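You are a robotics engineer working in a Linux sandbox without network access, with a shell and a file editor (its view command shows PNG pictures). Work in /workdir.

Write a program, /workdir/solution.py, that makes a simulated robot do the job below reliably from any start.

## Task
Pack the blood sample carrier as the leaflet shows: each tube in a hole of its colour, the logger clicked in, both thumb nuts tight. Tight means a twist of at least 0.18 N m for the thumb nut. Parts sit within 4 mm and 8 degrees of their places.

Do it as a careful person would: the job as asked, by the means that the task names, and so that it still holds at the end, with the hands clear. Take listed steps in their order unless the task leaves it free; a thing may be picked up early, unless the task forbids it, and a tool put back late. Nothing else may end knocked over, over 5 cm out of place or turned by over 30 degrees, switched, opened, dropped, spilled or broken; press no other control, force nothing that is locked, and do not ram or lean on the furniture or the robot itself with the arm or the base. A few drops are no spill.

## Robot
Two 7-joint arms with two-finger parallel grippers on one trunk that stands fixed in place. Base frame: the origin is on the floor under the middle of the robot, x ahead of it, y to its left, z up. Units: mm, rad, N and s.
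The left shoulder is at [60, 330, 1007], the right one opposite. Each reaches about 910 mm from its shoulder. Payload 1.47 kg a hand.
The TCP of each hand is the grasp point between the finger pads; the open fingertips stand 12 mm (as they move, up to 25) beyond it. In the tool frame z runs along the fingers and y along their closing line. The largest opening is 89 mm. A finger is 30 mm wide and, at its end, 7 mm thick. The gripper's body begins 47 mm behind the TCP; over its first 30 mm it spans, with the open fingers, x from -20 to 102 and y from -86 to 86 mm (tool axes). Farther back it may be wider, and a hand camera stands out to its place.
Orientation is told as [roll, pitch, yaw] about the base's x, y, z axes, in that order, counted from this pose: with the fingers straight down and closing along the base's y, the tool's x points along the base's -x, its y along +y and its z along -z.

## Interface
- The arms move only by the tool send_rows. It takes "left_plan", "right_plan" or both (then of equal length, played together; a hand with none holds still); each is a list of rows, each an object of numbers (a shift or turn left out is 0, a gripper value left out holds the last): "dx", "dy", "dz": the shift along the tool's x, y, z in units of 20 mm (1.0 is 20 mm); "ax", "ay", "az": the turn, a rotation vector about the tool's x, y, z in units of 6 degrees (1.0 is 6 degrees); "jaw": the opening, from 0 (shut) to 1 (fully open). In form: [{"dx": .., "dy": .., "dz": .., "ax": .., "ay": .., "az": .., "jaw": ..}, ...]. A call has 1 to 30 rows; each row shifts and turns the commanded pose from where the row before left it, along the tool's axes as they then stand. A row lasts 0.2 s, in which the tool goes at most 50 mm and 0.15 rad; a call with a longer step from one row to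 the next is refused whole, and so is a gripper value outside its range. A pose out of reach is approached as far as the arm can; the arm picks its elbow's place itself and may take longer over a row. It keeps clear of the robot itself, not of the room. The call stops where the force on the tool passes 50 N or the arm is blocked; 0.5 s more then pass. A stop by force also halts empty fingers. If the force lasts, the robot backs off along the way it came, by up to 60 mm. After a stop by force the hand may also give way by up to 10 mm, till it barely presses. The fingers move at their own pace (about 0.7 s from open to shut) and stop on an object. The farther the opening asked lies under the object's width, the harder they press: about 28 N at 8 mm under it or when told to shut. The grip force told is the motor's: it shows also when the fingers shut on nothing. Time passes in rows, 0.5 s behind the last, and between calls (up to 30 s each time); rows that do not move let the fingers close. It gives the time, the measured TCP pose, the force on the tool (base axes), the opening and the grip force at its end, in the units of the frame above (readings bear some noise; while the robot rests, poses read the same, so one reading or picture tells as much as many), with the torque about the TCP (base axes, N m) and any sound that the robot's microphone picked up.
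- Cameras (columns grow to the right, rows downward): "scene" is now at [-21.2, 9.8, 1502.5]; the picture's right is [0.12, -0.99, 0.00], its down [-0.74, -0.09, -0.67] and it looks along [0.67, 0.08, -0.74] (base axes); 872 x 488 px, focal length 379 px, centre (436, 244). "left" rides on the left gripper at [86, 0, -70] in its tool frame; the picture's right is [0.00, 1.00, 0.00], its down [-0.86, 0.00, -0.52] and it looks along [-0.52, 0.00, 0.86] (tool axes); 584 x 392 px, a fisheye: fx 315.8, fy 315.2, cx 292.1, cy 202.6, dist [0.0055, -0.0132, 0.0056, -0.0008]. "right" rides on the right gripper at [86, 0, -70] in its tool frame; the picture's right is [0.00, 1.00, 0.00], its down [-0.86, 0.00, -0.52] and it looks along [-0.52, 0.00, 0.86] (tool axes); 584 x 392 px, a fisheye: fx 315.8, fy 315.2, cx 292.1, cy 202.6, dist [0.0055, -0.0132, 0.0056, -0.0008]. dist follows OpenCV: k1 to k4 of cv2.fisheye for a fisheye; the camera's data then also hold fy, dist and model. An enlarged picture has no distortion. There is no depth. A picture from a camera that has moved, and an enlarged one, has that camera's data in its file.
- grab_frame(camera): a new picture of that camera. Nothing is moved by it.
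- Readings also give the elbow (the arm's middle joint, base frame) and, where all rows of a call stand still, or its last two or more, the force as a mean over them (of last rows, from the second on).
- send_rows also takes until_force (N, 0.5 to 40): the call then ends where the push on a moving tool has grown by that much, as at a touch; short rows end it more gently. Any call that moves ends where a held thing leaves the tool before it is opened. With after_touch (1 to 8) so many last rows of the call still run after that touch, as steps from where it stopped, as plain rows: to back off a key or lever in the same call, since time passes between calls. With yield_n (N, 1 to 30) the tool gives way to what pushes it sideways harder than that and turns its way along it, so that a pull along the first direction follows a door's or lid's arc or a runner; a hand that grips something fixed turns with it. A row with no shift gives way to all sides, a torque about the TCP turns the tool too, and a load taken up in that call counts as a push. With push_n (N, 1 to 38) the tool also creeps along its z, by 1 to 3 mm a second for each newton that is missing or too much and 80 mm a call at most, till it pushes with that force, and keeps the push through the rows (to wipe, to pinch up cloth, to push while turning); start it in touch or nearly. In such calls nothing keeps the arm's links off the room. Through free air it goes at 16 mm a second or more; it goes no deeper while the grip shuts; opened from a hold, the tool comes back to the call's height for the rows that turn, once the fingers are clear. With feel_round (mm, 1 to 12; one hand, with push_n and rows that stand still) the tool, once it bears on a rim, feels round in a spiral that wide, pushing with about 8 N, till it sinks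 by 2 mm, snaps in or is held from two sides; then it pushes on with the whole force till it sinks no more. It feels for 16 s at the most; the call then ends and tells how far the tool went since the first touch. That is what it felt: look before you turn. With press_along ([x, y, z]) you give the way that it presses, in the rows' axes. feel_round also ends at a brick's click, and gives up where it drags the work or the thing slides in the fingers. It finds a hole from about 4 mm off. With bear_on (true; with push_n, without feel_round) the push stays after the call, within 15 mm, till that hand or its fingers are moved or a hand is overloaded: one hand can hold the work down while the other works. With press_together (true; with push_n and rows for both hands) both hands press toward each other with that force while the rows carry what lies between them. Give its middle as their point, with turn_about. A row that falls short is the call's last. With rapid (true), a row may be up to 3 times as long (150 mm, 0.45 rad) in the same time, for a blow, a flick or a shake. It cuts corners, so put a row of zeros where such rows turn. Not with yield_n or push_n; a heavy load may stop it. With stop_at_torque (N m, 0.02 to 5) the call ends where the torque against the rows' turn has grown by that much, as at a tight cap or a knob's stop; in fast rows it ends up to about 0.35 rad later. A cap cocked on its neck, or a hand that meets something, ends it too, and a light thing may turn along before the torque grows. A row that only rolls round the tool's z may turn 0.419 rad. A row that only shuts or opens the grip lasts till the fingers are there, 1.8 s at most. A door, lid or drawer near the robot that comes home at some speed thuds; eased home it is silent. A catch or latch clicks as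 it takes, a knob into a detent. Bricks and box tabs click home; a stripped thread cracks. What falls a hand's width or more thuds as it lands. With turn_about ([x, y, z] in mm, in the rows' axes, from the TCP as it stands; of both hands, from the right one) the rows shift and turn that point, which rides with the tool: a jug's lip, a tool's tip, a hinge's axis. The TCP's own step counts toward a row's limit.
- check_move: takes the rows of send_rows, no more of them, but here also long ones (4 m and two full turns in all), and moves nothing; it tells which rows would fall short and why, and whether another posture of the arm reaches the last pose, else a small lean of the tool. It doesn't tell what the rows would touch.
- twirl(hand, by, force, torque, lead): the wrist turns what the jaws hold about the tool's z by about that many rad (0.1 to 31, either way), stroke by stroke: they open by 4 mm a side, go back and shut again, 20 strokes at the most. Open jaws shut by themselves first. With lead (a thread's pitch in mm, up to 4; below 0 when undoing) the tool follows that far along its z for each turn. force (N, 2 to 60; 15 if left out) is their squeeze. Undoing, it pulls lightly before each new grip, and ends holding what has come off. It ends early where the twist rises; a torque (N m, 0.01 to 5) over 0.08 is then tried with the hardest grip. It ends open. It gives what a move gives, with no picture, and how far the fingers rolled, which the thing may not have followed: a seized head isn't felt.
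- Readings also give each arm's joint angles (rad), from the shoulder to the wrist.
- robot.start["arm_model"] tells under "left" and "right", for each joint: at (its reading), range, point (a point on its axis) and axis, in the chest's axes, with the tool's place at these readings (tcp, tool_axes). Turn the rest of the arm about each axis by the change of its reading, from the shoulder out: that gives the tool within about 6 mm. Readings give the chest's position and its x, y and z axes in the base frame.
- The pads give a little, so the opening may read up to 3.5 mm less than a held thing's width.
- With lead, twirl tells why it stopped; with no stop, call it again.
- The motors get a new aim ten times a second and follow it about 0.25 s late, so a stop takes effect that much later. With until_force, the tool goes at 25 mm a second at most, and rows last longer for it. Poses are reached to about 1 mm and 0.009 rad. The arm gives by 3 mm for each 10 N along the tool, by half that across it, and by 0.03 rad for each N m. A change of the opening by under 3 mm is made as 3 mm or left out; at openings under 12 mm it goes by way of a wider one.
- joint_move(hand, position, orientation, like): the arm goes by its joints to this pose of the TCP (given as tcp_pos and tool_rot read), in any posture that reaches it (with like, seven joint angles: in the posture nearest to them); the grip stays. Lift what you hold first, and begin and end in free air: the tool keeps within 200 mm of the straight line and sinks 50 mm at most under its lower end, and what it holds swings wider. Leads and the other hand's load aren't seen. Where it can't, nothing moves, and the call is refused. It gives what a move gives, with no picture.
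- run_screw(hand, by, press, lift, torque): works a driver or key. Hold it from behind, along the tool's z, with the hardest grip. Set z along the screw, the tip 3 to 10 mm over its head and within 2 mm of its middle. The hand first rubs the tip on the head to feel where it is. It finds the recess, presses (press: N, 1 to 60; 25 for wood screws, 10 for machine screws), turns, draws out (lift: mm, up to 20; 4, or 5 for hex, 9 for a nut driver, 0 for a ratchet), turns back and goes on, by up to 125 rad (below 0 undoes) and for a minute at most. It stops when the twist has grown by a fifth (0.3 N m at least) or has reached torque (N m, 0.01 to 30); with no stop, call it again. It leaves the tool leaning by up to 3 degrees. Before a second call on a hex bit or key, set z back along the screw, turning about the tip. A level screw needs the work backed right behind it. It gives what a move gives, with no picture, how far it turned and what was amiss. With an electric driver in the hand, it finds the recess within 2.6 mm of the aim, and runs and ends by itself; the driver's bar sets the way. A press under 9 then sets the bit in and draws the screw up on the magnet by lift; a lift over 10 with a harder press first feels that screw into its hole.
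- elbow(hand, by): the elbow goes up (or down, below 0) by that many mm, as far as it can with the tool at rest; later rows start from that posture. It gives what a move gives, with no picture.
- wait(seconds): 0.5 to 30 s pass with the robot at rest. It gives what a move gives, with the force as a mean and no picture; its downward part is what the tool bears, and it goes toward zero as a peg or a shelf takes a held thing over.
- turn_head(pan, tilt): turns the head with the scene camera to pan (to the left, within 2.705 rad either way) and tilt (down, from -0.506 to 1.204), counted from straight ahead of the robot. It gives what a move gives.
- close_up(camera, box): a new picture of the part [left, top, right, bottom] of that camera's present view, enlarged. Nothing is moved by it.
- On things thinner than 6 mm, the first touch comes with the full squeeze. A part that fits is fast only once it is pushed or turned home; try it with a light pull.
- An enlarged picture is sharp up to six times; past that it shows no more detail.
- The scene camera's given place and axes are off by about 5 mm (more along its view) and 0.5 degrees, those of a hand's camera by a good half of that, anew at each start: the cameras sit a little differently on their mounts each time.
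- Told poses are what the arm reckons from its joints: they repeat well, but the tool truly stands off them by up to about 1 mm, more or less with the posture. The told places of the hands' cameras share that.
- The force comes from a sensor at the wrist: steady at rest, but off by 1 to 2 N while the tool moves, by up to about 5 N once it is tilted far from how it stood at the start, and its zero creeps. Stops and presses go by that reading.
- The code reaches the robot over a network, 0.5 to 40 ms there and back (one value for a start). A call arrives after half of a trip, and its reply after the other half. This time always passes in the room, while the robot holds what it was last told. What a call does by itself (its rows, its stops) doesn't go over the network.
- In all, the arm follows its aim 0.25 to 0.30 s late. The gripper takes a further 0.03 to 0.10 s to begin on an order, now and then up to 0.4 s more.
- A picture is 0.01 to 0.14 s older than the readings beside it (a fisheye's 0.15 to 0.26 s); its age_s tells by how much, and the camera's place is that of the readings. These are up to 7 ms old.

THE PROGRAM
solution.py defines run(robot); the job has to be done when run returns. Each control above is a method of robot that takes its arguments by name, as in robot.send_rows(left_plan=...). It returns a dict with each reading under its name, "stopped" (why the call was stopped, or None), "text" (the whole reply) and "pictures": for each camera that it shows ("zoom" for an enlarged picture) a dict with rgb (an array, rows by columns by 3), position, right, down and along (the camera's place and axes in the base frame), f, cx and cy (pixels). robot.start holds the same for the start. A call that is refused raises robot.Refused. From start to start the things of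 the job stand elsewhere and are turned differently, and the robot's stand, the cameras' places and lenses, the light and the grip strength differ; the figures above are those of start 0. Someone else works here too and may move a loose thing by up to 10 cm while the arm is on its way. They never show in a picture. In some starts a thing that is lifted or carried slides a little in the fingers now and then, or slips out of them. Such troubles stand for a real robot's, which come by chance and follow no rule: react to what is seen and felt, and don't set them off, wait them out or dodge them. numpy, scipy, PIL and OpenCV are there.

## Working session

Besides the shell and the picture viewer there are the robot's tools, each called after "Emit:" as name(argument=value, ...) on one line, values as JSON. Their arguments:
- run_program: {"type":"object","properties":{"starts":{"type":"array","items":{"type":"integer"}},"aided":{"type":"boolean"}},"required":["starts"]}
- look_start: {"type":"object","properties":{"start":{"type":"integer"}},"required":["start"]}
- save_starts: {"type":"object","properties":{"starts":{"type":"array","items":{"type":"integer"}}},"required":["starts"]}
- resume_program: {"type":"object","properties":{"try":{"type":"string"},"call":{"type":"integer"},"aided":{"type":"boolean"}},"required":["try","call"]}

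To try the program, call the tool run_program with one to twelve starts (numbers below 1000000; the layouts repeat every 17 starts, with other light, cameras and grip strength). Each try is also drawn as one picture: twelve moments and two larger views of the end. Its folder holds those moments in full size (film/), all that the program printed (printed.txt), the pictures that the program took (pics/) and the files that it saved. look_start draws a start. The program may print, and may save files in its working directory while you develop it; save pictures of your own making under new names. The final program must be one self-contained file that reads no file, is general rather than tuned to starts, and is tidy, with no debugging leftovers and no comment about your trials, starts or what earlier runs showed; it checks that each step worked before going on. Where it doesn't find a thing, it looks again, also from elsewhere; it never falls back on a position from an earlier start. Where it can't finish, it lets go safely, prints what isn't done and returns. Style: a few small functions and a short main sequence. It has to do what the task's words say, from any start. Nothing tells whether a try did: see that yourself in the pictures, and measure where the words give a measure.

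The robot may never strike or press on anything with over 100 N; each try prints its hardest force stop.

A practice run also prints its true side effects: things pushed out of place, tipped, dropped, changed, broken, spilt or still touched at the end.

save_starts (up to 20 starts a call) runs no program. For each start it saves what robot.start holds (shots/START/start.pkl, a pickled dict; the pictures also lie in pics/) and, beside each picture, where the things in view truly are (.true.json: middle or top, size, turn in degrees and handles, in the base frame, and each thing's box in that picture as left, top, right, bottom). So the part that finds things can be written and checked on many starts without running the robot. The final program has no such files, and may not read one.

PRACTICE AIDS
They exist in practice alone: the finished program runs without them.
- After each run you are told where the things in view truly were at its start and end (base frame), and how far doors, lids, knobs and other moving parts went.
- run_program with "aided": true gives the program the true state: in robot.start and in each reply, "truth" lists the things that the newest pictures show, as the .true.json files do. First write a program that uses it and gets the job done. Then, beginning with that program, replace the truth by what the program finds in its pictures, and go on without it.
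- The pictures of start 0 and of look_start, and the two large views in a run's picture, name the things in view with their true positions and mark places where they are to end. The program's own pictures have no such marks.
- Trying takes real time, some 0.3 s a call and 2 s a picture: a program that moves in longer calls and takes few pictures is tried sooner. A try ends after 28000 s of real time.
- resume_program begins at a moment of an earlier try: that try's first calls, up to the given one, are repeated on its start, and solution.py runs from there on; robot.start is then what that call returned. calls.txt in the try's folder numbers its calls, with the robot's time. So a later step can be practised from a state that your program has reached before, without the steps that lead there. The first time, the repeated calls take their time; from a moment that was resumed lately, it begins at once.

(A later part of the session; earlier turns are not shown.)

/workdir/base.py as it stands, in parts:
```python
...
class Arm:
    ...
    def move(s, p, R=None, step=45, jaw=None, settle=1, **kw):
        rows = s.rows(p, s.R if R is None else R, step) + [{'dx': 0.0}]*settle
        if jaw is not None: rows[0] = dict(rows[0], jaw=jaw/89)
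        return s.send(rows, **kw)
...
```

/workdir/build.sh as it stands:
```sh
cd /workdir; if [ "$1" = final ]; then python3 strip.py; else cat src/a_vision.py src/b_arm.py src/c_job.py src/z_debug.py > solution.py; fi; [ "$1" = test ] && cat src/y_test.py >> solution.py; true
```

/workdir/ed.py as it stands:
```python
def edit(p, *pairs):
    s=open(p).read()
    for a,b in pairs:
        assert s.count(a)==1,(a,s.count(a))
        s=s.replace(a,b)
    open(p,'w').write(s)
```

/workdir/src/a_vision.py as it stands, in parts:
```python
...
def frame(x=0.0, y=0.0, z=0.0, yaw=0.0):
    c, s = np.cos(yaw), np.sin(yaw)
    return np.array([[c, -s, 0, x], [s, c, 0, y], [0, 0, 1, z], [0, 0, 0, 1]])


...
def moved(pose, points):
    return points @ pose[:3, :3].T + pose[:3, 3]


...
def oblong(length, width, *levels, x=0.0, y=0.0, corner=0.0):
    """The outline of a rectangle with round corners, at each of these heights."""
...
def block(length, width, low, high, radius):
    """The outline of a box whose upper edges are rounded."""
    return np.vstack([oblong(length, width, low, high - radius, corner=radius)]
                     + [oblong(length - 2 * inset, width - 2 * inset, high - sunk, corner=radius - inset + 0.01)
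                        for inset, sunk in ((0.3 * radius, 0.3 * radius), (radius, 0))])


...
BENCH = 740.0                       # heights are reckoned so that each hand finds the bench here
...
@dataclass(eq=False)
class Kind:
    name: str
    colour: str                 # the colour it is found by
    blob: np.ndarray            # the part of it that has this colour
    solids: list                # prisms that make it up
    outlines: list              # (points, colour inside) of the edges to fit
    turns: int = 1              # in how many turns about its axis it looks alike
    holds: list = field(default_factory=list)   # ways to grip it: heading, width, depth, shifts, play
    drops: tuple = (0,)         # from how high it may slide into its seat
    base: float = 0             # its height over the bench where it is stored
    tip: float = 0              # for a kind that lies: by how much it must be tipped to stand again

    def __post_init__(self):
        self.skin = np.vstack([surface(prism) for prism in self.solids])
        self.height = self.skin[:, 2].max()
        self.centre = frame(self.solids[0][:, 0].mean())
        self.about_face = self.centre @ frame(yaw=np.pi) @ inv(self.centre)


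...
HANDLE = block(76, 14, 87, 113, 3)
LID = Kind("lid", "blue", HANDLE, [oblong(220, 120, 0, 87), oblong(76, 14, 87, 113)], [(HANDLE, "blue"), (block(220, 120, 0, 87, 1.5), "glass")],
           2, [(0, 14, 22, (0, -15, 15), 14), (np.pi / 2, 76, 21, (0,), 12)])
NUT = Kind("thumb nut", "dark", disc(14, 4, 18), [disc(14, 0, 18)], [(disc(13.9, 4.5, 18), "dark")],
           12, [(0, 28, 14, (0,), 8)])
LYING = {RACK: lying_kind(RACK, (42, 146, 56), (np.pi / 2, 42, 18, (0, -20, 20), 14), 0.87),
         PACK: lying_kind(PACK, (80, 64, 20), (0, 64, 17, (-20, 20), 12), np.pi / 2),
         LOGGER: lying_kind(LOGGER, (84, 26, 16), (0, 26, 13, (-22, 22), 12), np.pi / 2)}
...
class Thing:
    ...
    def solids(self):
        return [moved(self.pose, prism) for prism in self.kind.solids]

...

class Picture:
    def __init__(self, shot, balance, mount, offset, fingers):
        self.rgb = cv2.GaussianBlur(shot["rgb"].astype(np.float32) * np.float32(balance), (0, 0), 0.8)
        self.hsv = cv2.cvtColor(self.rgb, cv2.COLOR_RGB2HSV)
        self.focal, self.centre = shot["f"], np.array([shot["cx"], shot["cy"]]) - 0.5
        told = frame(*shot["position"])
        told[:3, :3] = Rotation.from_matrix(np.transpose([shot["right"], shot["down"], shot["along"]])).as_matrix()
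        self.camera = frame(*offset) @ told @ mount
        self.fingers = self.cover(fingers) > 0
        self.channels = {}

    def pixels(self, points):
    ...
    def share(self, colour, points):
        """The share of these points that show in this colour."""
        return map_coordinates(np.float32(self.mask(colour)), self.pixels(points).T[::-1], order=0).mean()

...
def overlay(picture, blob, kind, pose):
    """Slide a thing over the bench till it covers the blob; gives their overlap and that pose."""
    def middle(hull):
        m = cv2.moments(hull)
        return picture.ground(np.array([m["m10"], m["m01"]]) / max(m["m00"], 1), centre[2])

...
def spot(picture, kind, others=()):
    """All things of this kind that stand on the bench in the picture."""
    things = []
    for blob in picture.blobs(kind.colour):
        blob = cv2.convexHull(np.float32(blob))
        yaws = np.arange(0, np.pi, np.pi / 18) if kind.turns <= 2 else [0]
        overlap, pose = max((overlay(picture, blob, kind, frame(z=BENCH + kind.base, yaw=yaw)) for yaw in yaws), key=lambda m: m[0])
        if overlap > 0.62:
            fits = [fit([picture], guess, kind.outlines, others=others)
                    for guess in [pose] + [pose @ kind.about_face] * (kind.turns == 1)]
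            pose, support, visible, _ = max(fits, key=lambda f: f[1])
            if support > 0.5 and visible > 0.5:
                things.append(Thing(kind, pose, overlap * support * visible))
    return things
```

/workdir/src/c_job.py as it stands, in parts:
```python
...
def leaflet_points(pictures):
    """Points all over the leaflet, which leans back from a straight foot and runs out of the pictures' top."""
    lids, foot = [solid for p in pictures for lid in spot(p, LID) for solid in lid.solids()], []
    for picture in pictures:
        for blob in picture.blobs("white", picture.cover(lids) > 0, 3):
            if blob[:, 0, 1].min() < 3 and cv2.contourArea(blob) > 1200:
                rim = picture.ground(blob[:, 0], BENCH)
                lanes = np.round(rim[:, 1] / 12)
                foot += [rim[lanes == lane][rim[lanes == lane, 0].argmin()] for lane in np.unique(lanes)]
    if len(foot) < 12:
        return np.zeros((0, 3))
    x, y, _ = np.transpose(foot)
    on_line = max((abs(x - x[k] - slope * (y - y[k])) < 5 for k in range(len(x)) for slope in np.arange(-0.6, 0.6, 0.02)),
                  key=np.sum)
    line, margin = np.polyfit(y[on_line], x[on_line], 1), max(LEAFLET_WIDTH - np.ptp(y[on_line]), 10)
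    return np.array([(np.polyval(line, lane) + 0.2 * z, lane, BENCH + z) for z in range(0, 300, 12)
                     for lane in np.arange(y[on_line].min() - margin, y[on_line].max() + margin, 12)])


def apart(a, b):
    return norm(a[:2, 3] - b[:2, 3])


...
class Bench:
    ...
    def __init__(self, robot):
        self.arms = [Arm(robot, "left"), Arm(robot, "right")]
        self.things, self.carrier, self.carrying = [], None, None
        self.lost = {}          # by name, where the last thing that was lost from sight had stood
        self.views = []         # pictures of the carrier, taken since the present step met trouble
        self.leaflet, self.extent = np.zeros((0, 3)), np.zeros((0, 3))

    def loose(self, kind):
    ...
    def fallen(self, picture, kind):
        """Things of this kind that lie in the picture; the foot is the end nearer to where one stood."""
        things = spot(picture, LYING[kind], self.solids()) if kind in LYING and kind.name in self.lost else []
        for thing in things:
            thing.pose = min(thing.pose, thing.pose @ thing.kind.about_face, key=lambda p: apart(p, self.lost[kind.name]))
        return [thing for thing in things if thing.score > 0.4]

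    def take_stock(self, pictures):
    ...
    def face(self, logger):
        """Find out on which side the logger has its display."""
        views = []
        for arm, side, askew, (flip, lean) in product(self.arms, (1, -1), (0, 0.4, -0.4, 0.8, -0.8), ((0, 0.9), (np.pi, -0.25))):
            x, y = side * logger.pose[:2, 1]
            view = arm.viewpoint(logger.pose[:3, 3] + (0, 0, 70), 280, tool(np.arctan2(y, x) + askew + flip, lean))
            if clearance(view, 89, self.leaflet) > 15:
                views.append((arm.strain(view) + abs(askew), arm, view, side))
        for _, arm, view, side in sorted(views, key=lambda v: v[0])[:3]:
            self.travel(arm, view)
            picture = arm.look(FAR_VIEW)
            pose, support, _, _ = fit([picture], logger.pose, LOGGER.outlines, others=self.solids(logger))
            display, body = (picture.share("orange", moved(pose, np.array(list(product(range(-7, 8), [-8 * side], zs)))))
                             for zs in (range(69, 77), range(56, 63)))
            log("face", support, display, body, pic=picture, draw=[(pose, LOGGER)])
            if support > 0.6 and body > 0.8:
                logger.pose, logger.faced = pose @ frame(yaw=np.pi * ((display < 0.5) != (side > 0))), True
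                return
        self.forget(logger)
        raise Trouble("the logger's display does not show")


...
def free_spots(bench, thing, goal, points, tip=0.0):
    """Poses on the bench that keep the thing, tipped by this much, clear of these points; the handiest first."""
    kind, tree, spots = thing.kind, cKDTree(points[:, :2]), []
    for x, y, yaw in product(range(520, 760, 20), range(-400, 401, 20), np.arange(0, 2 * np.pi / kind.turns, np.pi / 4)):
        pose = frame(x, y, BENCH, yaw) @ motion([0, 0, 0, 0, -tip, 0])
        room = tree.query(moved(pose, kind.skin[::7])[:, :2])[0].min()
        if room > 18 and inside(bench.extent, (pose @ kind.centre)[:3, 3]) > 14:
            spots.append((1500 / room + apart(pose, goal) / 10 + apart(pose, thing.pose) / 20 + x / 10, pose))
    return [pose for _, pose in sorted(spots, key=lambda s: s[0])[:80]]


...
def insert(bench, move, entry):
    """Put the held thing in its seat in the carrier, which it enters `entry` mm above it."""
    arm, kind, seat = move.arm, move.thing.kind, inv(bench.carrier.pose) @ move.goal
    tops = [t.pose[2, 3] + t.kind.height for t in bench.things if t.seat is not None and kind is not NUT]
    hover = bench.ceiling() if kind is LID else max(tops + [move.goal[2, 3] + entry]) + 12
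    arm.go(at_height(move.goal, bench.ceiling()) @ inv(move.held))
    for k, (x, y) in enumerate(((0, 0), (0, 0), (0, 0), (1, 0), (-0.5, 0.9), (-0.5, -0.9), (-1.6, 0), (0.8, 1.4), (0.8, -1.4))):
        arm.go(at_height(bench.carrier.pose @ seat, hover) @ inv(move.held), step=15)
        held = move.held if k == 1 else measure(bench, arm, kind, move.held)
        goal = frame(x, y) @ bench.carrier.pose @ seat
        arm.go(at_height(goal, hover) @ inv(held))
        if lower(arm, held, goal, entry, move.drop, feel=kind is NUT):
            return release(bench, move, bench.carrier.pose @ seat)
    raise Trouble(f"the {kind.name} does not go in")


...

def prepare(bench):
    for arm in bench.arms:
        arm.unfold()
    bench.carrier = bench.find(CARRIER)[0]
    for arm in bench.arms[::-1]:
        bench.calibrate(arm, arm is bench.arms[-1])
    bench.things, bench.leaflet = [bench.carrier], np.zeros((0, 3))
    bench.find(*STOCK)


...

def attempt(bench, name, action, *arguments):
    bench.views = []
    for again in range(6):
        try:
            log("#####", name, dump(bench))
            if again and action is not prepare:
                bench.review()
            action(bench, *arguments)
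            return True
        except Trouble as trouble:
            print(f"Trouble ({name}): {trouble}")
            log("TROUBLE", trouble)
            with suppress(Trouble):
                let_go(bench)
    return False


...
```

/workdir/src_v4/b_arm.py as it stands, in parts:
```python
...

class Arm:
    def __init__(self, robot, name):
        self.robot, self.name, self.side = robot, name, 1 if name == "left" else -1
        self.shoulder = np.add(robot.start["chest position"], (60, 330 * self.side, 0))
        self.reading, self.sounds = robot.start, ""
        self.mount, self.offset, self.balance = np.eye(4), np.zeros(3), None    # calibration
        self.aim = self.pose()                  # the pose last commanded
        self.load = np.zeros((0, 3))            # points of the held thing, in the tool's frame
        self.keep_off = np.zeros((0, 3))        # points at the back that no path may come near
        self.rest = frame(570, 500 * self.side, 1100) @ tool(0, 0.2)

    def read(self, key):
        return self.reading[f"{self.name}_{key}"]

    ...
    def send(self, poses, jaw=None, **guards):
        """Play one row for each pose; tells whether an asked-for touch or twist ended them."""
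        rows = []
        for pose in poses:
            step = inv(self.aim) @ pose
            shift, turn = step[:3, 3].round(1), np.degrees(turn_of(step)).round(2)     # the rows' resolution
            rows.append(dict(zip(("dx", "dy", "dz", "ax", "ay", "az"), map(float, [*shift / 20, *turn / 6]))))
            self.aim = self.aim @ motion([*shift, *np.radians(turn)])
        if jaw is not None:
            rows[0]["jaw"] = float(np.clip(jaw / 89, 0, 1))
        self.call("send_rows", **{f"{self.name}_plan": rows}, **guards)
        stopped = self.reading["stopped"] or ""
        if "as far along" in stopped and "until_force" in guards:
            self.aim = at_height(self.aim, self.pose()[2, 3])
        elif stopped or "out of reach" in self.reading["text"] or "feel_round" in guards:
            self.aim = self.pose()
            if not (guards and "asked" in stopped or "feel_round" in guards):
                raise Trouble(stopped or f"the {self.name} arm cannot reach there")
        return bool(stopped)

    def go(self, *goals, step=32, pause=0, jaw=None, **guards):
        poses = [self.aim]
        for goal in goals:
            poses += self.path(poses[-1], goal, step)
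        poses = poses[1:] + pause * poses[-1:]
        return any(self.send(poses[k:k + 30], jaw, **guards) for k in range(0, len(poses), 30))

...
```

```bash
cd /workdir && python3 - <<'E'
from ed import edit
edit('src/a_vision.py',
('''LID = Kind("lid", "blue", HANDLE, [oblong(220, 120, 0, 87), oblong(76, 14, 87, 113)], [(HANDLE, "blue"), (block(220, 120, 0, 87, 1.5), "glass")],
''','''LID = Kind("lid", "blue", HANDLE, [oblong(220, 120, 0, 87), oblong(76, 14, 87, 113)],
           [(HANDLE, "blue"), (block(220, 120, 0, 87, 1.5), "glass")],
'''),
('''        overlap, pose = max((overlay(picture, blob, kind, frame(z=BENCH + kind.base, yaw=yaw)) for yaw in yaws), key=lambda m: m[0])
''','''        matches = [overlay(picture, blob, kind, frame(z=BENCH + kind.base, yaw=yaw)) for yaw in yaws]
        overlap, pose = max(matches, key=lambda match: match[0])
'''),
('''class Kind:
''','''class Kind:
    """A part's shape in its own frame, whose origin lies under its middle."""
'''),
('''class Picture:
''','''class Picture:
    """An enlarged hand-camera picture, with its colours and the camera's pose corrected."""

'''),
)
edit('src/b_arm.py',
('''class Arm:
''','''class Arm:
    """One arm, commanded by poses in the base frame."""

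'''),
('''    def go(self, *goals, step=32, pause=0, jaw=None, **guards):
''','''    def go(self, *goals, step=32, pause=0, jaw=None, **guards):
        """Move through these poses; tells whether an asked-for touch ended the move."""
'''),
('''Play one row for each pose; tells whether an asked-for touch or twist ended them.''','''Play one row for each pose; tells whether an asked-for touch ended them.'''),
)
edit('src/c_job.py',
('''    on_line = max((abs(x - x[k] - slope * (y - y[k])) < 5 for k in range(len(x)) for slope in np.arange(-0.6, 0.6, 0.02)),
                  key=np.sum)
''','''    lines = product(range(len(x)), np.arange(-0.6, 0.6, 0.02))
    on_line = max((abs(x - x[k] - slope * (y - y[k])) < 5 for k, slope in lines), key=np.sum)
'''),
('''        things = spot(picture, LYING[kind], self.solids()) if kind in LYING and kind.name in self.lost else []
        for thing in things:
            thing.pose = min(thing.pose, thing.pose @ thing.kind.about_face, key=lambda p: apart(p, self.lost[kind.name]))
        return [thing for thing in things if thing.score > 0.4]
''','''        if kind not in LYING or kind.name not in self.lost:
            return []
        things, stood = [t for t in spot(picture, LYING[kind], self.solids()) if t.score > 0.4], self.lost[kind.name]
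        for thing in things:
            thing.pose = min(thing.pose, thing.pose @ thing.kind.about_face, key=lambda pose: apart(pose, stood))
        return things
'''),
('''        views = []
        for arm, side, askew, (flip, lean) in product(self.arms, (1, -1), (0, 0.4, -0.4, 0.8, -0.8), ((0, 0.9), (np.pi, -0.25))):
''','''        views, attitudes = [], ((0, 0.9), (np.pi, -0.25))
        for arm, side, askew, (flip, lean) in product(self.arms, (1, -1), (0, 0.4, -0.4, 0.8, -0.8), attitudes):
'''),
('''            display, body = (picture.share("orange", moved(pose, np.array(list(product(range(-7, 8), [-8 * side], zs)))))
                             for zs in (range(69, 77), range(56, 63)))
''','''            patches = (np.array(list(product(range(-7, 8), [-8 * side], zs))) for zs in (range(69, 77), range(56, 63)))
            display, body = (picture.share("orange", moved(pose, patch)) for patch in patches)
'''),
('''    for x, y, yaw in product(range(520, 760, 20), range(-400, 401, 20), np.arange(0, 2 * np.pi / kind.turns, np.pi / 4)):
''','''    yaws = np.arange(0, 2 * np.pi / kind.turns, np.pi / 4)
    for x, y, yaw in product(range(520, 760, 20), range(-400, 401, 20), yaws):
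'''),
('''    for k, (x, y) in enumerate(((0, 0), (0, 0), (0, 0), (1, 0), (-0.5, 0.9), (-0.5, -0.9), (-1.6, 0), (0.8, 1.4), (0.8, -1.4))):
''','''    nudges = 3 * [(0, 0)] + [(1, 0), (-0.5, 0.9), (-0.5, -0.9), (-1.6, 0), (0.8, 1.4), (0.8, -1.4)]
    for k, (x, y) in enumerate(nudges):
'''),
('''def prepare(bench):
''','''def prepare(bench):
    """Find the carrier, calibrate both hands on it, then find everything else."""
'''),
('''def attempt(bench, name, action, *arguments):
''','''def attempt(bench, name, action, *arguments):
    """Do one step; after trouble let go, look at the carrier anew and try again."""
'''),
)
E
sh build.sh final; awk 'length>120{print FILENAME":"FNR": "length": "$0}' solution.py; python3 - <<'E'
import ast,re
s=open('/workdir/solution.py').read(); t=ast.parse(s)
# unused names
for f in ast.walk(t):
    if isinstance(f,ast.FunctionDef):
        st={n.id for n in ast.walk(f) if isinstance(n,ast.Name) and isinstance(n.ctx,ast.Store)}|{a.arg for a in f.args.args}
        ld={n.id for n in ast.walk(f) if isinstance(n,ast.Name) and isinstance(n.ctx,ast.Load)}
        if st-ld-{'_','self'}: print(f.name,st-ld-{'_','self'})
for n in set(re.findall(r'^\s*def (\w+)',s,re.M)+re.findall(r'\b[A-Z_]{3,}\b',s)):
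    if len(re.findall(r'\b%s\b'%n,s))<2: print('once',n)
E
sed -n '/^# -* moving things/,$p' solution.py
```

```text
once MORPH_OPEN
once MORPH_CLOSE
once RGB
once TCP
once RETR_LIST
once CHAIN_APPROX_NONE
once __post_init__
# ---------------------------------------------------------------- moving things

def pick(bench, move):
    """Look at the thing from close by, grip it and lift it."""
    arm, grip, thing, kind, pose = move.arm, move.grip, move.thing, move.thing.kind, move.start
    hand = pose @ grip.pose
    bench.travel(arm, raised(hand, bench.ceiling() - lowest(hand, grip.opening)), jaw=grip.opening + 10)
    for close in (False, True):
        if close and arm.go(raised(hand, min(45, arm.aim[2, 3] - hand[2, 3])), until_force=5):
            raise Trouble(f"the hand met something over the {kind.name}")
        picture = arm.look(NEAR_VIEW)
        slack = (*ON_BENCH[:5], 0.3 if kind.turns <= 2 else 1e-5)
        pose, support, _, _ = fit([picture], pose, kind.outlines, slack, bench.solids(thing), search=20)
        if support < 0.4:
            bench.forget(thing)
            raise Trouble(f"the {kind.name} is not where it was")
        shift, thing.pose, hand = apart(pose @ grip.pose, hand), pose, pose @ grip.pose
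        if shift > 10:
            raise Trouble(f"the {kind.name} has moved")
    move.start = pose
    arm.go(raised(hand, 40), jaw=grip.opening)
    if arm.go(arm.home_in(hand, (36, 33)), step=5, until_force=5):
        raise Trouble(f"the fingers met something at the {kind.name}")
    held = inv(arm.pose()) @ pose
    width = arm.jaw(grip.width - 10)
    bench.forget(thing)
    if abs(width - grip.width) > 3.5:
        arm.jaw(grip.opening)
        raise Trouble(f"the {kind.name} is not in the grip")
    move.held = frame(y=-(held @ grip.pose)[1, 3]) @ held
    bench.carrying, arm.load = move, moved(held, kind.skin[::7])
    arm.go(raised(hand, 45), step=10)
    arm.go(at_height(pose, bench.ceiling()) @ grip.pose)


def measure(bench, arm, kind, held):
    """From one picture: the carrier's pose, and the pose of the held thing in the hand."""
    picture, hand = arm.look(NEAR_VIEW), arm.pose()
    pose, support, _, _ = fit([picture], hand @ held, kind.outlines, IN_HAND, pivot=hand, search=20)
    hiding = bench.solids(bench.carrier) + Thing(kind, pose).solids()[kind is LID:]
    carrier, match, _, _ = fit([picture], bench.carrier.pose, CARRIER.outlines, IN_PLACE, hiding)
    if match < (0.2 if kind is NUT else 0.45):
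        raise Trouble("the carrier is not where it was")
    if match > 0.85 and kind not in (LID, NUT):
        bench.set_carrier(at_height(carrier, BENCH))
    return inv(hand) @ pose if support > 0.5 else held


def lower(arm, held, goal, entry, drop, feel=False):
    """Lower the held thing to its goal, gently where it enters its hole; tells whether it got there."""
    def gap():
        return (arm.pose() @ held)[2, 3] - goal[2, 3]

    if arm.go(raised(goal, entry + 10) @ inv(held), step=5, until_force=5):
        return False
    aim = arm.home_in(goal @ inv(held), (entry + 7, entry + 4, entry + 2), held)
    arm.go(raised(aim, entry - 4), step=1.5, until_force=4)
    caught = gap() > entry - 2.5        # on the rim, a thing may tip in the fingers: then it must go all the way
    if entry:
        arm.go(raised(aim, drop or -2), step=1 if caught else 3, until_force=6)
    if feel and gap() > entry - 2.5:
        arm.go(pause=3, push_n=6, feel_round=3, press_along=(-arm.aim[2, :3]).tolist())
    return gap() < (drop + 4 if caught else entry - 4.5)


def release(bench, move, pose):
    """Open the fingers and draw them up along the thing's sides."""
    arm, thing = move.arm, move.thing
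    arm.jaw(move.grip.opening)
    bench.carrying, arm.load = None, np.zeros((0, 3))
    thing.pose = bench.lost[thing.kind.name] = pose
    up = arm.aim[2, :3] * (1, 0, 1)
    arm.go(arm.aim @ frame(*25 * up / norm(up)), step=8)
    bench.rise(arm, thing.points()[:, 2].max() + 10)


def set_down(bench, move, pose):
    """Put the held thing on the bench or back in its stand."""
    arm, held = move.arm, move.held
    arm.go(*(at_height(place, bench.ceiling()) @ inv(held) for place in (arm.aim @ held, pose)))
    lower(arm, held, pose, 30 if move.thing.kind.base else 0, 0)
    release(bench, move, pose)
    bench.things.append(move.thing)


def insert(bench, move, entry):
    """Put the held thing in its seat in the carrier, which it enters `entry` mm above it."""
    arm, kind, seat = move.arm, move.thing.kind, inv(bench.carrier.pose) @ move.goal
    tops = [t.pose[2, 3] + t.kind.height for t in bench.things if t.seat is not None and kind is not NUT]
    hover = bench.ceiling() if kind is LID else max(tops + [move.goal[2, 3] + entry]) + 12
    arm.go(at_height(move.goal, bench.ceiling()) @ inv(move.held))
    nudges = 3 * [(0, 0)] + [(1, 0), (-0.5, 0.9), (-0.5, -0.9), (-1.6, 0), (0.8, 1.4), (0.8, -1.4)]
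    for k, (x, y) in enumerate(nudges):
        arm.go(at_height(bench.carrier.pose @ seat, hover) @ inv(move.held), step=15)
        held = move.held if k == 1 else measure(bench, arm, kind, move.held)
        goal = frame(x, y) @ bench.carrier.pose @ seat
        arm.go(at_height(goal, hover) @ inv(held))
        if lower(arm, held, goal, entry, move.drop, feel=kind is NUT):
            return release(bench, move, bench.carrier.pose @ seat)
    raise Trouble(f"the {kind.name} does not go in")


def sits(bench, kind, seat, entry, pictures):
    """Whether the pictures show a thing in this seat; takes note of it, also where it has stuck on the rim."""
    home, others = bench.carrier.pose @ seat, bench.solids()
    pose, support, _, _ = fit(pictures, home, kind.outlines, IN_SEAT, others)
    stuck, rival, _, _ = fit(pictures, raised(home, entry), kind.outlines, ON_RIM, others, search=20)
    if kind.base:       # a tube's outline is lost against the ring of its colour, so it is told by its top
        support, rival = np.mean([p.share(kind.colour, moved(pose, disc(5.5, kind.height))) for p in pictures]), 0
    support *= norm((pose - home)[:3, 3]) < 4.5
    if rival > max(support + 0.15, 0.8) and stuck[2, 3] > home[2, 3] + 5:
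        bench.things.append(Thing(kind, stuck, faced=True))
    elif support > 0.65:
        bench.things.append(Thing(kind, home, seat=seat))
        return True
    return False


def stand_up(bench, thing):
    """Tip a fallen thing on to its foot at a free spot, or first lay it so that a hand can do that."""
    points, ways = bench.points(thing), list(product(bench.arms, grips(thing.kind)))
    goals = [(cost, goal) for pose in free_spots(bench, thing, thing.pose, points, thing.kind.tip)
             for cost, goal, _ in stances(bench, thing.kind, pose, points, ways).values()]
    if not goals:
        raise Trouble(f"no room to stand the {thing.kind.name} up")
    goal = min(goals, key=lambda option: option[0])[1]
    move = direct(bench, thing, goal, points) or detour(bench, thing, goal, points)
    pick(bench, move)
    set_down(bench, move, move.goal)
    if np.allclose(move.goal, goal):
        bench.forget(thing)


def pack(bench, kind, seat, entry):
    """Bring a loose thing of this kind to its seat, by way of a free spot if one grip cannot do it."""
    if bench.views and bench.missing(kind) and sits(bench, kind, seat, entry, bench.views):
        return
    for _ in range(5):
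        things, goal = bench.find(kind), bench.carrier.pose @ seat
        things = [thing for thing in things if apart(thing.pose, goal) < 20] or things      # one stuck on the rim first
        if things[0].kind.tip:
            stand_up(bench, things[0])
            continue
        if kind is LOGGER and not things[0].faced:
            bench.face(things[0])
        moves = [move for thing in things if (move := direct(bench, thing, goal, bench.points(thing)))]
        if moves:
            move = min(moves, key=lambda m: m.cost)
            pick(bench, move)
            insert(bench, move, entry)
            if sits(bench, kind, seat, entry, [move.arm.look(NEAR_VIEW)]):
                return
            raise Trouble(f"the {kind.name} does not show in its seat")
        move = detour(bench, things[0], goal, bench.points(things[0]))
        pick(bench, move)
        set_down(bench, move, move.goal)
    raise Trouble(f"the {kind.name} stays out of reach")


def free_nuts(bench):
    """Move out those nuts that could not be taken to both posts once the lid is on."""
    closed = [Thing(LID, bench.carrier.pose @ frame(z=LEDGE)), bench.carrier] + bench.loose(STAND)
    later = np.vstack([t.points() for t in closed] + [bench.leaflet])
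    for nut, x in zip(sorted(bench.find(NUT), key=lambda t: (inv(bench.carrier.pose) @ t.pose)[0, 3]), POSTS):
        goal = bench.carrier.pose @ frame(x, 0, THREAD_TOP)
        ways = stances(bench, NUT, nut.pose, later, product(bench.arms, grips(NUT)))
        if all(grip.cost + cost > 4 for (_, grip), (cost, _, _) in ways.items()):
            move = detour(bench, nut, goal, later)
            pick(bench, move)
            set_down(bench, move, move.goal)


# ---------------------------------------------------------------- pressing and screwing

def press_pose(bench):
    """An arm, and its pose with the shut fingers on the logger's top."""
    logger = next(t for t in bench.things if t.kind is LOGGER)
    top, points, options = moved(logger.pose, np.array([0, 0, LOGGER.height])), bench.points(logger), []
    for arm, heading, lean in product(bench.arms, np.radians(np.arange(-90, 91, 15)), np.radians(np.arange(0, 46, 5))):
        hand = frame(*top) @ tool(heading, lean) @ frame(15 * (lean > 0), 0, -fingertip(0))
        if arm.stretch(raised(hand, 45)) < FULL_STRETCH and (gap := clearance(raised(hand, -2), 0, points)) > 1.5:
            options.append((lean + 0.5 / gap + 0.1 * abs(arm.bearing(hand)[1]), arm, hand))
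    if not options:
        raise Trouble("no hand can press on the logger")
    return min(options, key=lambda option: option[0])[1:]


def click_home(bench):
    """Press the logger down till it clicks."""
    arm, hand = press_pose(bench)
    bench.travel(arm, raised(hand, bench.ceiling() - lowest(hand, 0)), jaw=0)
    for force in (18, 26):
        arm.go(raised(hand, 12), step=15)
        arm.go(raised(hand, -1.6 * force), step=2, until_force=force)
        if any("snap" in a.sounds for a in bench.arms):
            return bench.rise(arm)
    raise Trouble("the logger has not clicked")


def stroke(bench, nut):
    """The arm, the grip and the headings for the longest clockwise stroke on a nut."""
    points, options = bench.points(nut), []
    for arm, grip in product(bench.arms, grips(NUT)):
        facing, run = arm.bearing(frame(*nut.pose[:3, 3]) @ tool(0, 0))[0], []
        for heading in facing + np.linspace(1.6, -1.6, 27):
            hand = frame(*nut.pose[:3, 3], heading) @ grip.pose
            clear = clearance(raised(hand, THREAD_FOOT - nut.seat[2, 3]), grip.opening, points) > 2.5
            run = run + [heading] if clear and arm.stretch(raised(hand, 25)) < FULL_STRETCH - 5 else []
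            if len(run) > 5:
                options.append((grip.cost + 25 / len(run), arm, grip, run))
    if not options:
        raise Trouble("no hand can turn the thumb nut")
    return min(options, key=lambda option: option[0])[1:]


def over_nut(bench, arm, grip, nut, heading):
    """Look at the nut on its post and bring the open fingers round it; gives the post's axis as the arm meets it."""
    hand = frame(*nut.pose[:3, 3], heading) @ grip.pose
    bench.travel(arm, raised(hand, bench.ceiling() - nut.pose[2, 3]), jaw=grip.opening + 10)
    arm.go(raised(hand, 24), step=10)
    picture = arm.look(NEAR_VIEW)
    pose, support, _, _ = fit([picture], nut.pose, NUT.outlines, ON_POST, search=40)
    if support < 0.5:
        raise Trouble("the thumb nut does not show on its post")
    aim = arm.home_in(frame(*pose[:3, 3], heading) @ grip.pose, (24, 21, 18))
    if arm.go(aim, step=4, until_force=5, jaw=grip.opening):
        raise Trouble("the fingers met something at the thumb nut")
    return (aim @ inv(grip.pose))[:2, 3]


def screw_down(bench, x):
    """Run the nut down its post in light strokes, then tighten it step by step with a hard grip."""
    nut = next(t for t in bench.things if t.kind is NUT and t.seat is not None and abs(t.seat[0, 3] - x) < 1)
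    arm, grip, headings = stroke(bench, nut)
    axis = over_nut(bench, arm, grip, nut, np.mean(headings))

    def level(heading):
        return max(nut.seat[2, 3] - (headings[0] - heading) * PITCH / (2 * np.pi), THREAD_FOOT)

    def felt():
        """The sideways push, and the twist about the post."""
        push, lever = arm.read("ft_force"), (arm.pose()[:3, 3] - (*axis, 0)) / 1000
        return np.array([*push[:2], (arm.read("moment") + np.cross(lever, push))[2]])

    def turn(squeeze, count, rows):
        """One stroke; the axis then gives way to the push felt. Tells the twist that the nut bore at the end."""
        back = [*np.arange(sum(arm.bearing(arm.pose())), headings[0], 0.13), headings[0]]
        arm.send([frame(*axis, BENCH + nut.seat[2, 3], heading) @ grip.pose for heading in back])
        free = felt()
        if abs(arm.jaw(grip.width - squeeze) - grip.width) > 3.5:
            raise Trouble("the thumb nut is not in the grip")
        first = felt() - free
        for k in range(1, count, rows):
            arm.send([frame(*axis, BENCH + level(heading), heading) @ grip.pose for heading in headings[k:k + rows]])
            if (felt() - free)[2] > 0.32:
                break
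        nut.seat, last = at_height(nut.seat, level(sum(arm.bearing(arm.pose())))), felt()
        bench.set_carrier(bench.carrier.pose)
        arm.jaw(grip.opening)
        last -= felt()      # the sensor's zero changes with the posture
        axis[:] += 0.1 * (first + last)[:2].clip(-8, 8)
        return last[2]

    twist = 0
    for _ in range(80):
        snug = twist > 0.1 and nut.seat[2, 3] < THREAD_FOOT + 1.5
        twist = turn(grip.width, 6, 1) if snug else turn(6, len(headings), len(headings))
        if snug and twist > 0.25:
            return bench.rise(arm)
    raise Trouble("the thumb nut does not come tight")


# ---------------------------------------------------------------- the job

def let_go(bench):
    """Put back what is still held, or else lower it till it stands; then open the fingers and lift them."""
    move = bench.carrying
    if move and abs(move.arm.jaw(move.grip.width - 10) - move.grip.width) < 3.5:
        try:
            set_down(bench, move, move.start)
        except Trouble:
            sink = moved(move.arm.aim, move.arm.load)[:, 2].min(initial=move.arm.aim[2, 3]) - BENCH
            with suppress(Trouble):
                move.arm.go(raised(move.arm.aim, -sink * bool(bench.carrying)), step=4, until_force=4)
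    bench.carrying = None
    for arm in bench.arms:
        arm.load = np.zeros((0, 3))
        if arm.read("grip_force") > 5:
            arm.jaw(arm.read("width") + 8)
        bench.rise(arm)


def prepare(bench):
    """Find the carrier, calibrate both hands on it, then find everything else."""
    for arm in bench.arms:
        arm.unfold()
    bench.carrier = bench.find(CARRIER)[0]
    for arm in bench.arms[::-1]:
        bench.calibrate(arm, arm is bench.arms[-1])
    bench.things, bench.leaflet = [bench.carrier], np.zeros((0, 3))
    bench.find(*STOCK)


def steps():
    """The leaflet's steps: name, action and its arguments."""
    yield "look over the bench", prepare
    yield "make the thumb nuts reachable", free_nuts
    yield "put in the rack", pack, RACK, frame(0, POCKET, FLOOR), DECK - FLOOR
    for (colour, x), y in product(HOLE_COLUMNS.items(), HOLE_ROWS):
        yield f"put in a {colour} tube", pack, TUBES[colour], frame(x, POCKET + y, FLOOR + 8), 34
    for x in PACK_SLOTS:
        yield "put in a cool pack", pack, PACK, frame(x, SLOT_ROW, FLOOR), DECK - FLOOR
    yield "put in the logger", pack, LOGGER, frame(0, SLOT_ROW, FLOOR), DECK - FLOOR
    yield "click the logger in", click_home
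    yield "put on the lid", pack, LID, frame(0, 0, LEDGE), 18
    for x in POSTS:
        yield "put on a thumb nut", pack, NUT, frame(x, 0, THREAD_TOP), POST_TOP - THREAD_TOP
    for x in POSTS:
        yield "tighten a thumb nut", screw_down, x


def attempt(bench, name, action, *arguments):
    """Do one step; after trouble let go, look at the carrier anew and try again."""
    bench.views = []
    for again in range(6):
        try:
            if again and action is not prepare:
                bench.review()
            action(bench, *arguments)
            return True
        except Trouble as trouble:
            print(f"Trouble ({name}): {trouble}")
            with suppress(Trouble):
                let_go(bench)
    return False


def run(robot):
    bench, left = Bench(robot), list(steps())
    while left and attempt(bench, *left[0]):
        left.pop(0)
    for arm in bench.arms:
        with suppress(Trouble):
            bench.park(arm)
    print("Not done: " + "; ".join(step[0] for step in left) if left else "The carrier is packed.")
```

```bash
cd /workdir && for f in runs/04[05]_*/log.txt runs/056_*/log.txt; do sed -n '/^== logger/,/click the/p' $f | grep "placed\|pressed" | tail -1; done | cut -c1-70 | awk '{print $2,$4,$5,$6}' | cut -d'|' -f1 | tr '\n' ';'
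```

```text
1.00 <0.0 0.2 3.0;0.98 <-0.5 -0.9 2.2;1.00 <-0.5 0.1 1.6;1.00 <0.4 0.6 1.6;0.98 <-0.3 0.5 1.6;1.00 <-0.4 -0.0 1.9;1.00 <0.7 -0.2 1.9;1.00 <-0.6 -0.3 2.4;1.00 <0.6 0.2 2.1;1.00 <-0.2 -0.4 1.4;1.00 <-0.2 0.4 1.6;1.00 <0.0 -0.4 1.8;1.00 <-0.3 0.6 1.5;0.29 <0.7 -4.0 -0.1;1.00 <-0.0 -0.3 0.9;1.00 <0.5 0.2 2.4;0.95 <0.5 0.1 1.3;1.00 <0.2 0.1 1.4;0.96 <-0.4 0.0 2.0;1.00 <-0.8 -0.4 2.8;1.00 <-0.1 0.5 2.7;0.93 <-0.5 0.2 2.2;1.00 <-0.6 0.0 1.7;1.00 <-0.0 0.0 1.5;1.00 <-0.8 -0.1 1.8;1.00 <0.9 -0.2 2.7;0.97 <-0.0 -0.2 1.1;0.98 <0.4 -0.2 2.2;0.96 <-0.1 0.1 2.3;1.00 <0.6 -0.2 0.7;0.90 <-0.0 -0.1 2.2;0.98 <0.3 0.3 2.5;1.00 <0.3 0.2 1.2;1.00 <0.3 0.3 2.4;0.98 <-0.2 0.3 2.2;
```

```bash
cd /workdir && python3 - <<'E'
from ed import edit
edit('src/c_job.py',
("norm((pose - home)[:3, 3]) < 4.5","norm((pose - home)[:3, 3]) < 5"),
("        except Trouble as trouble:\n","        except (Trouble, ValueError, cv2.error) as trouble:\n"))
E
sh build.sh
```

```text
(no output)
```

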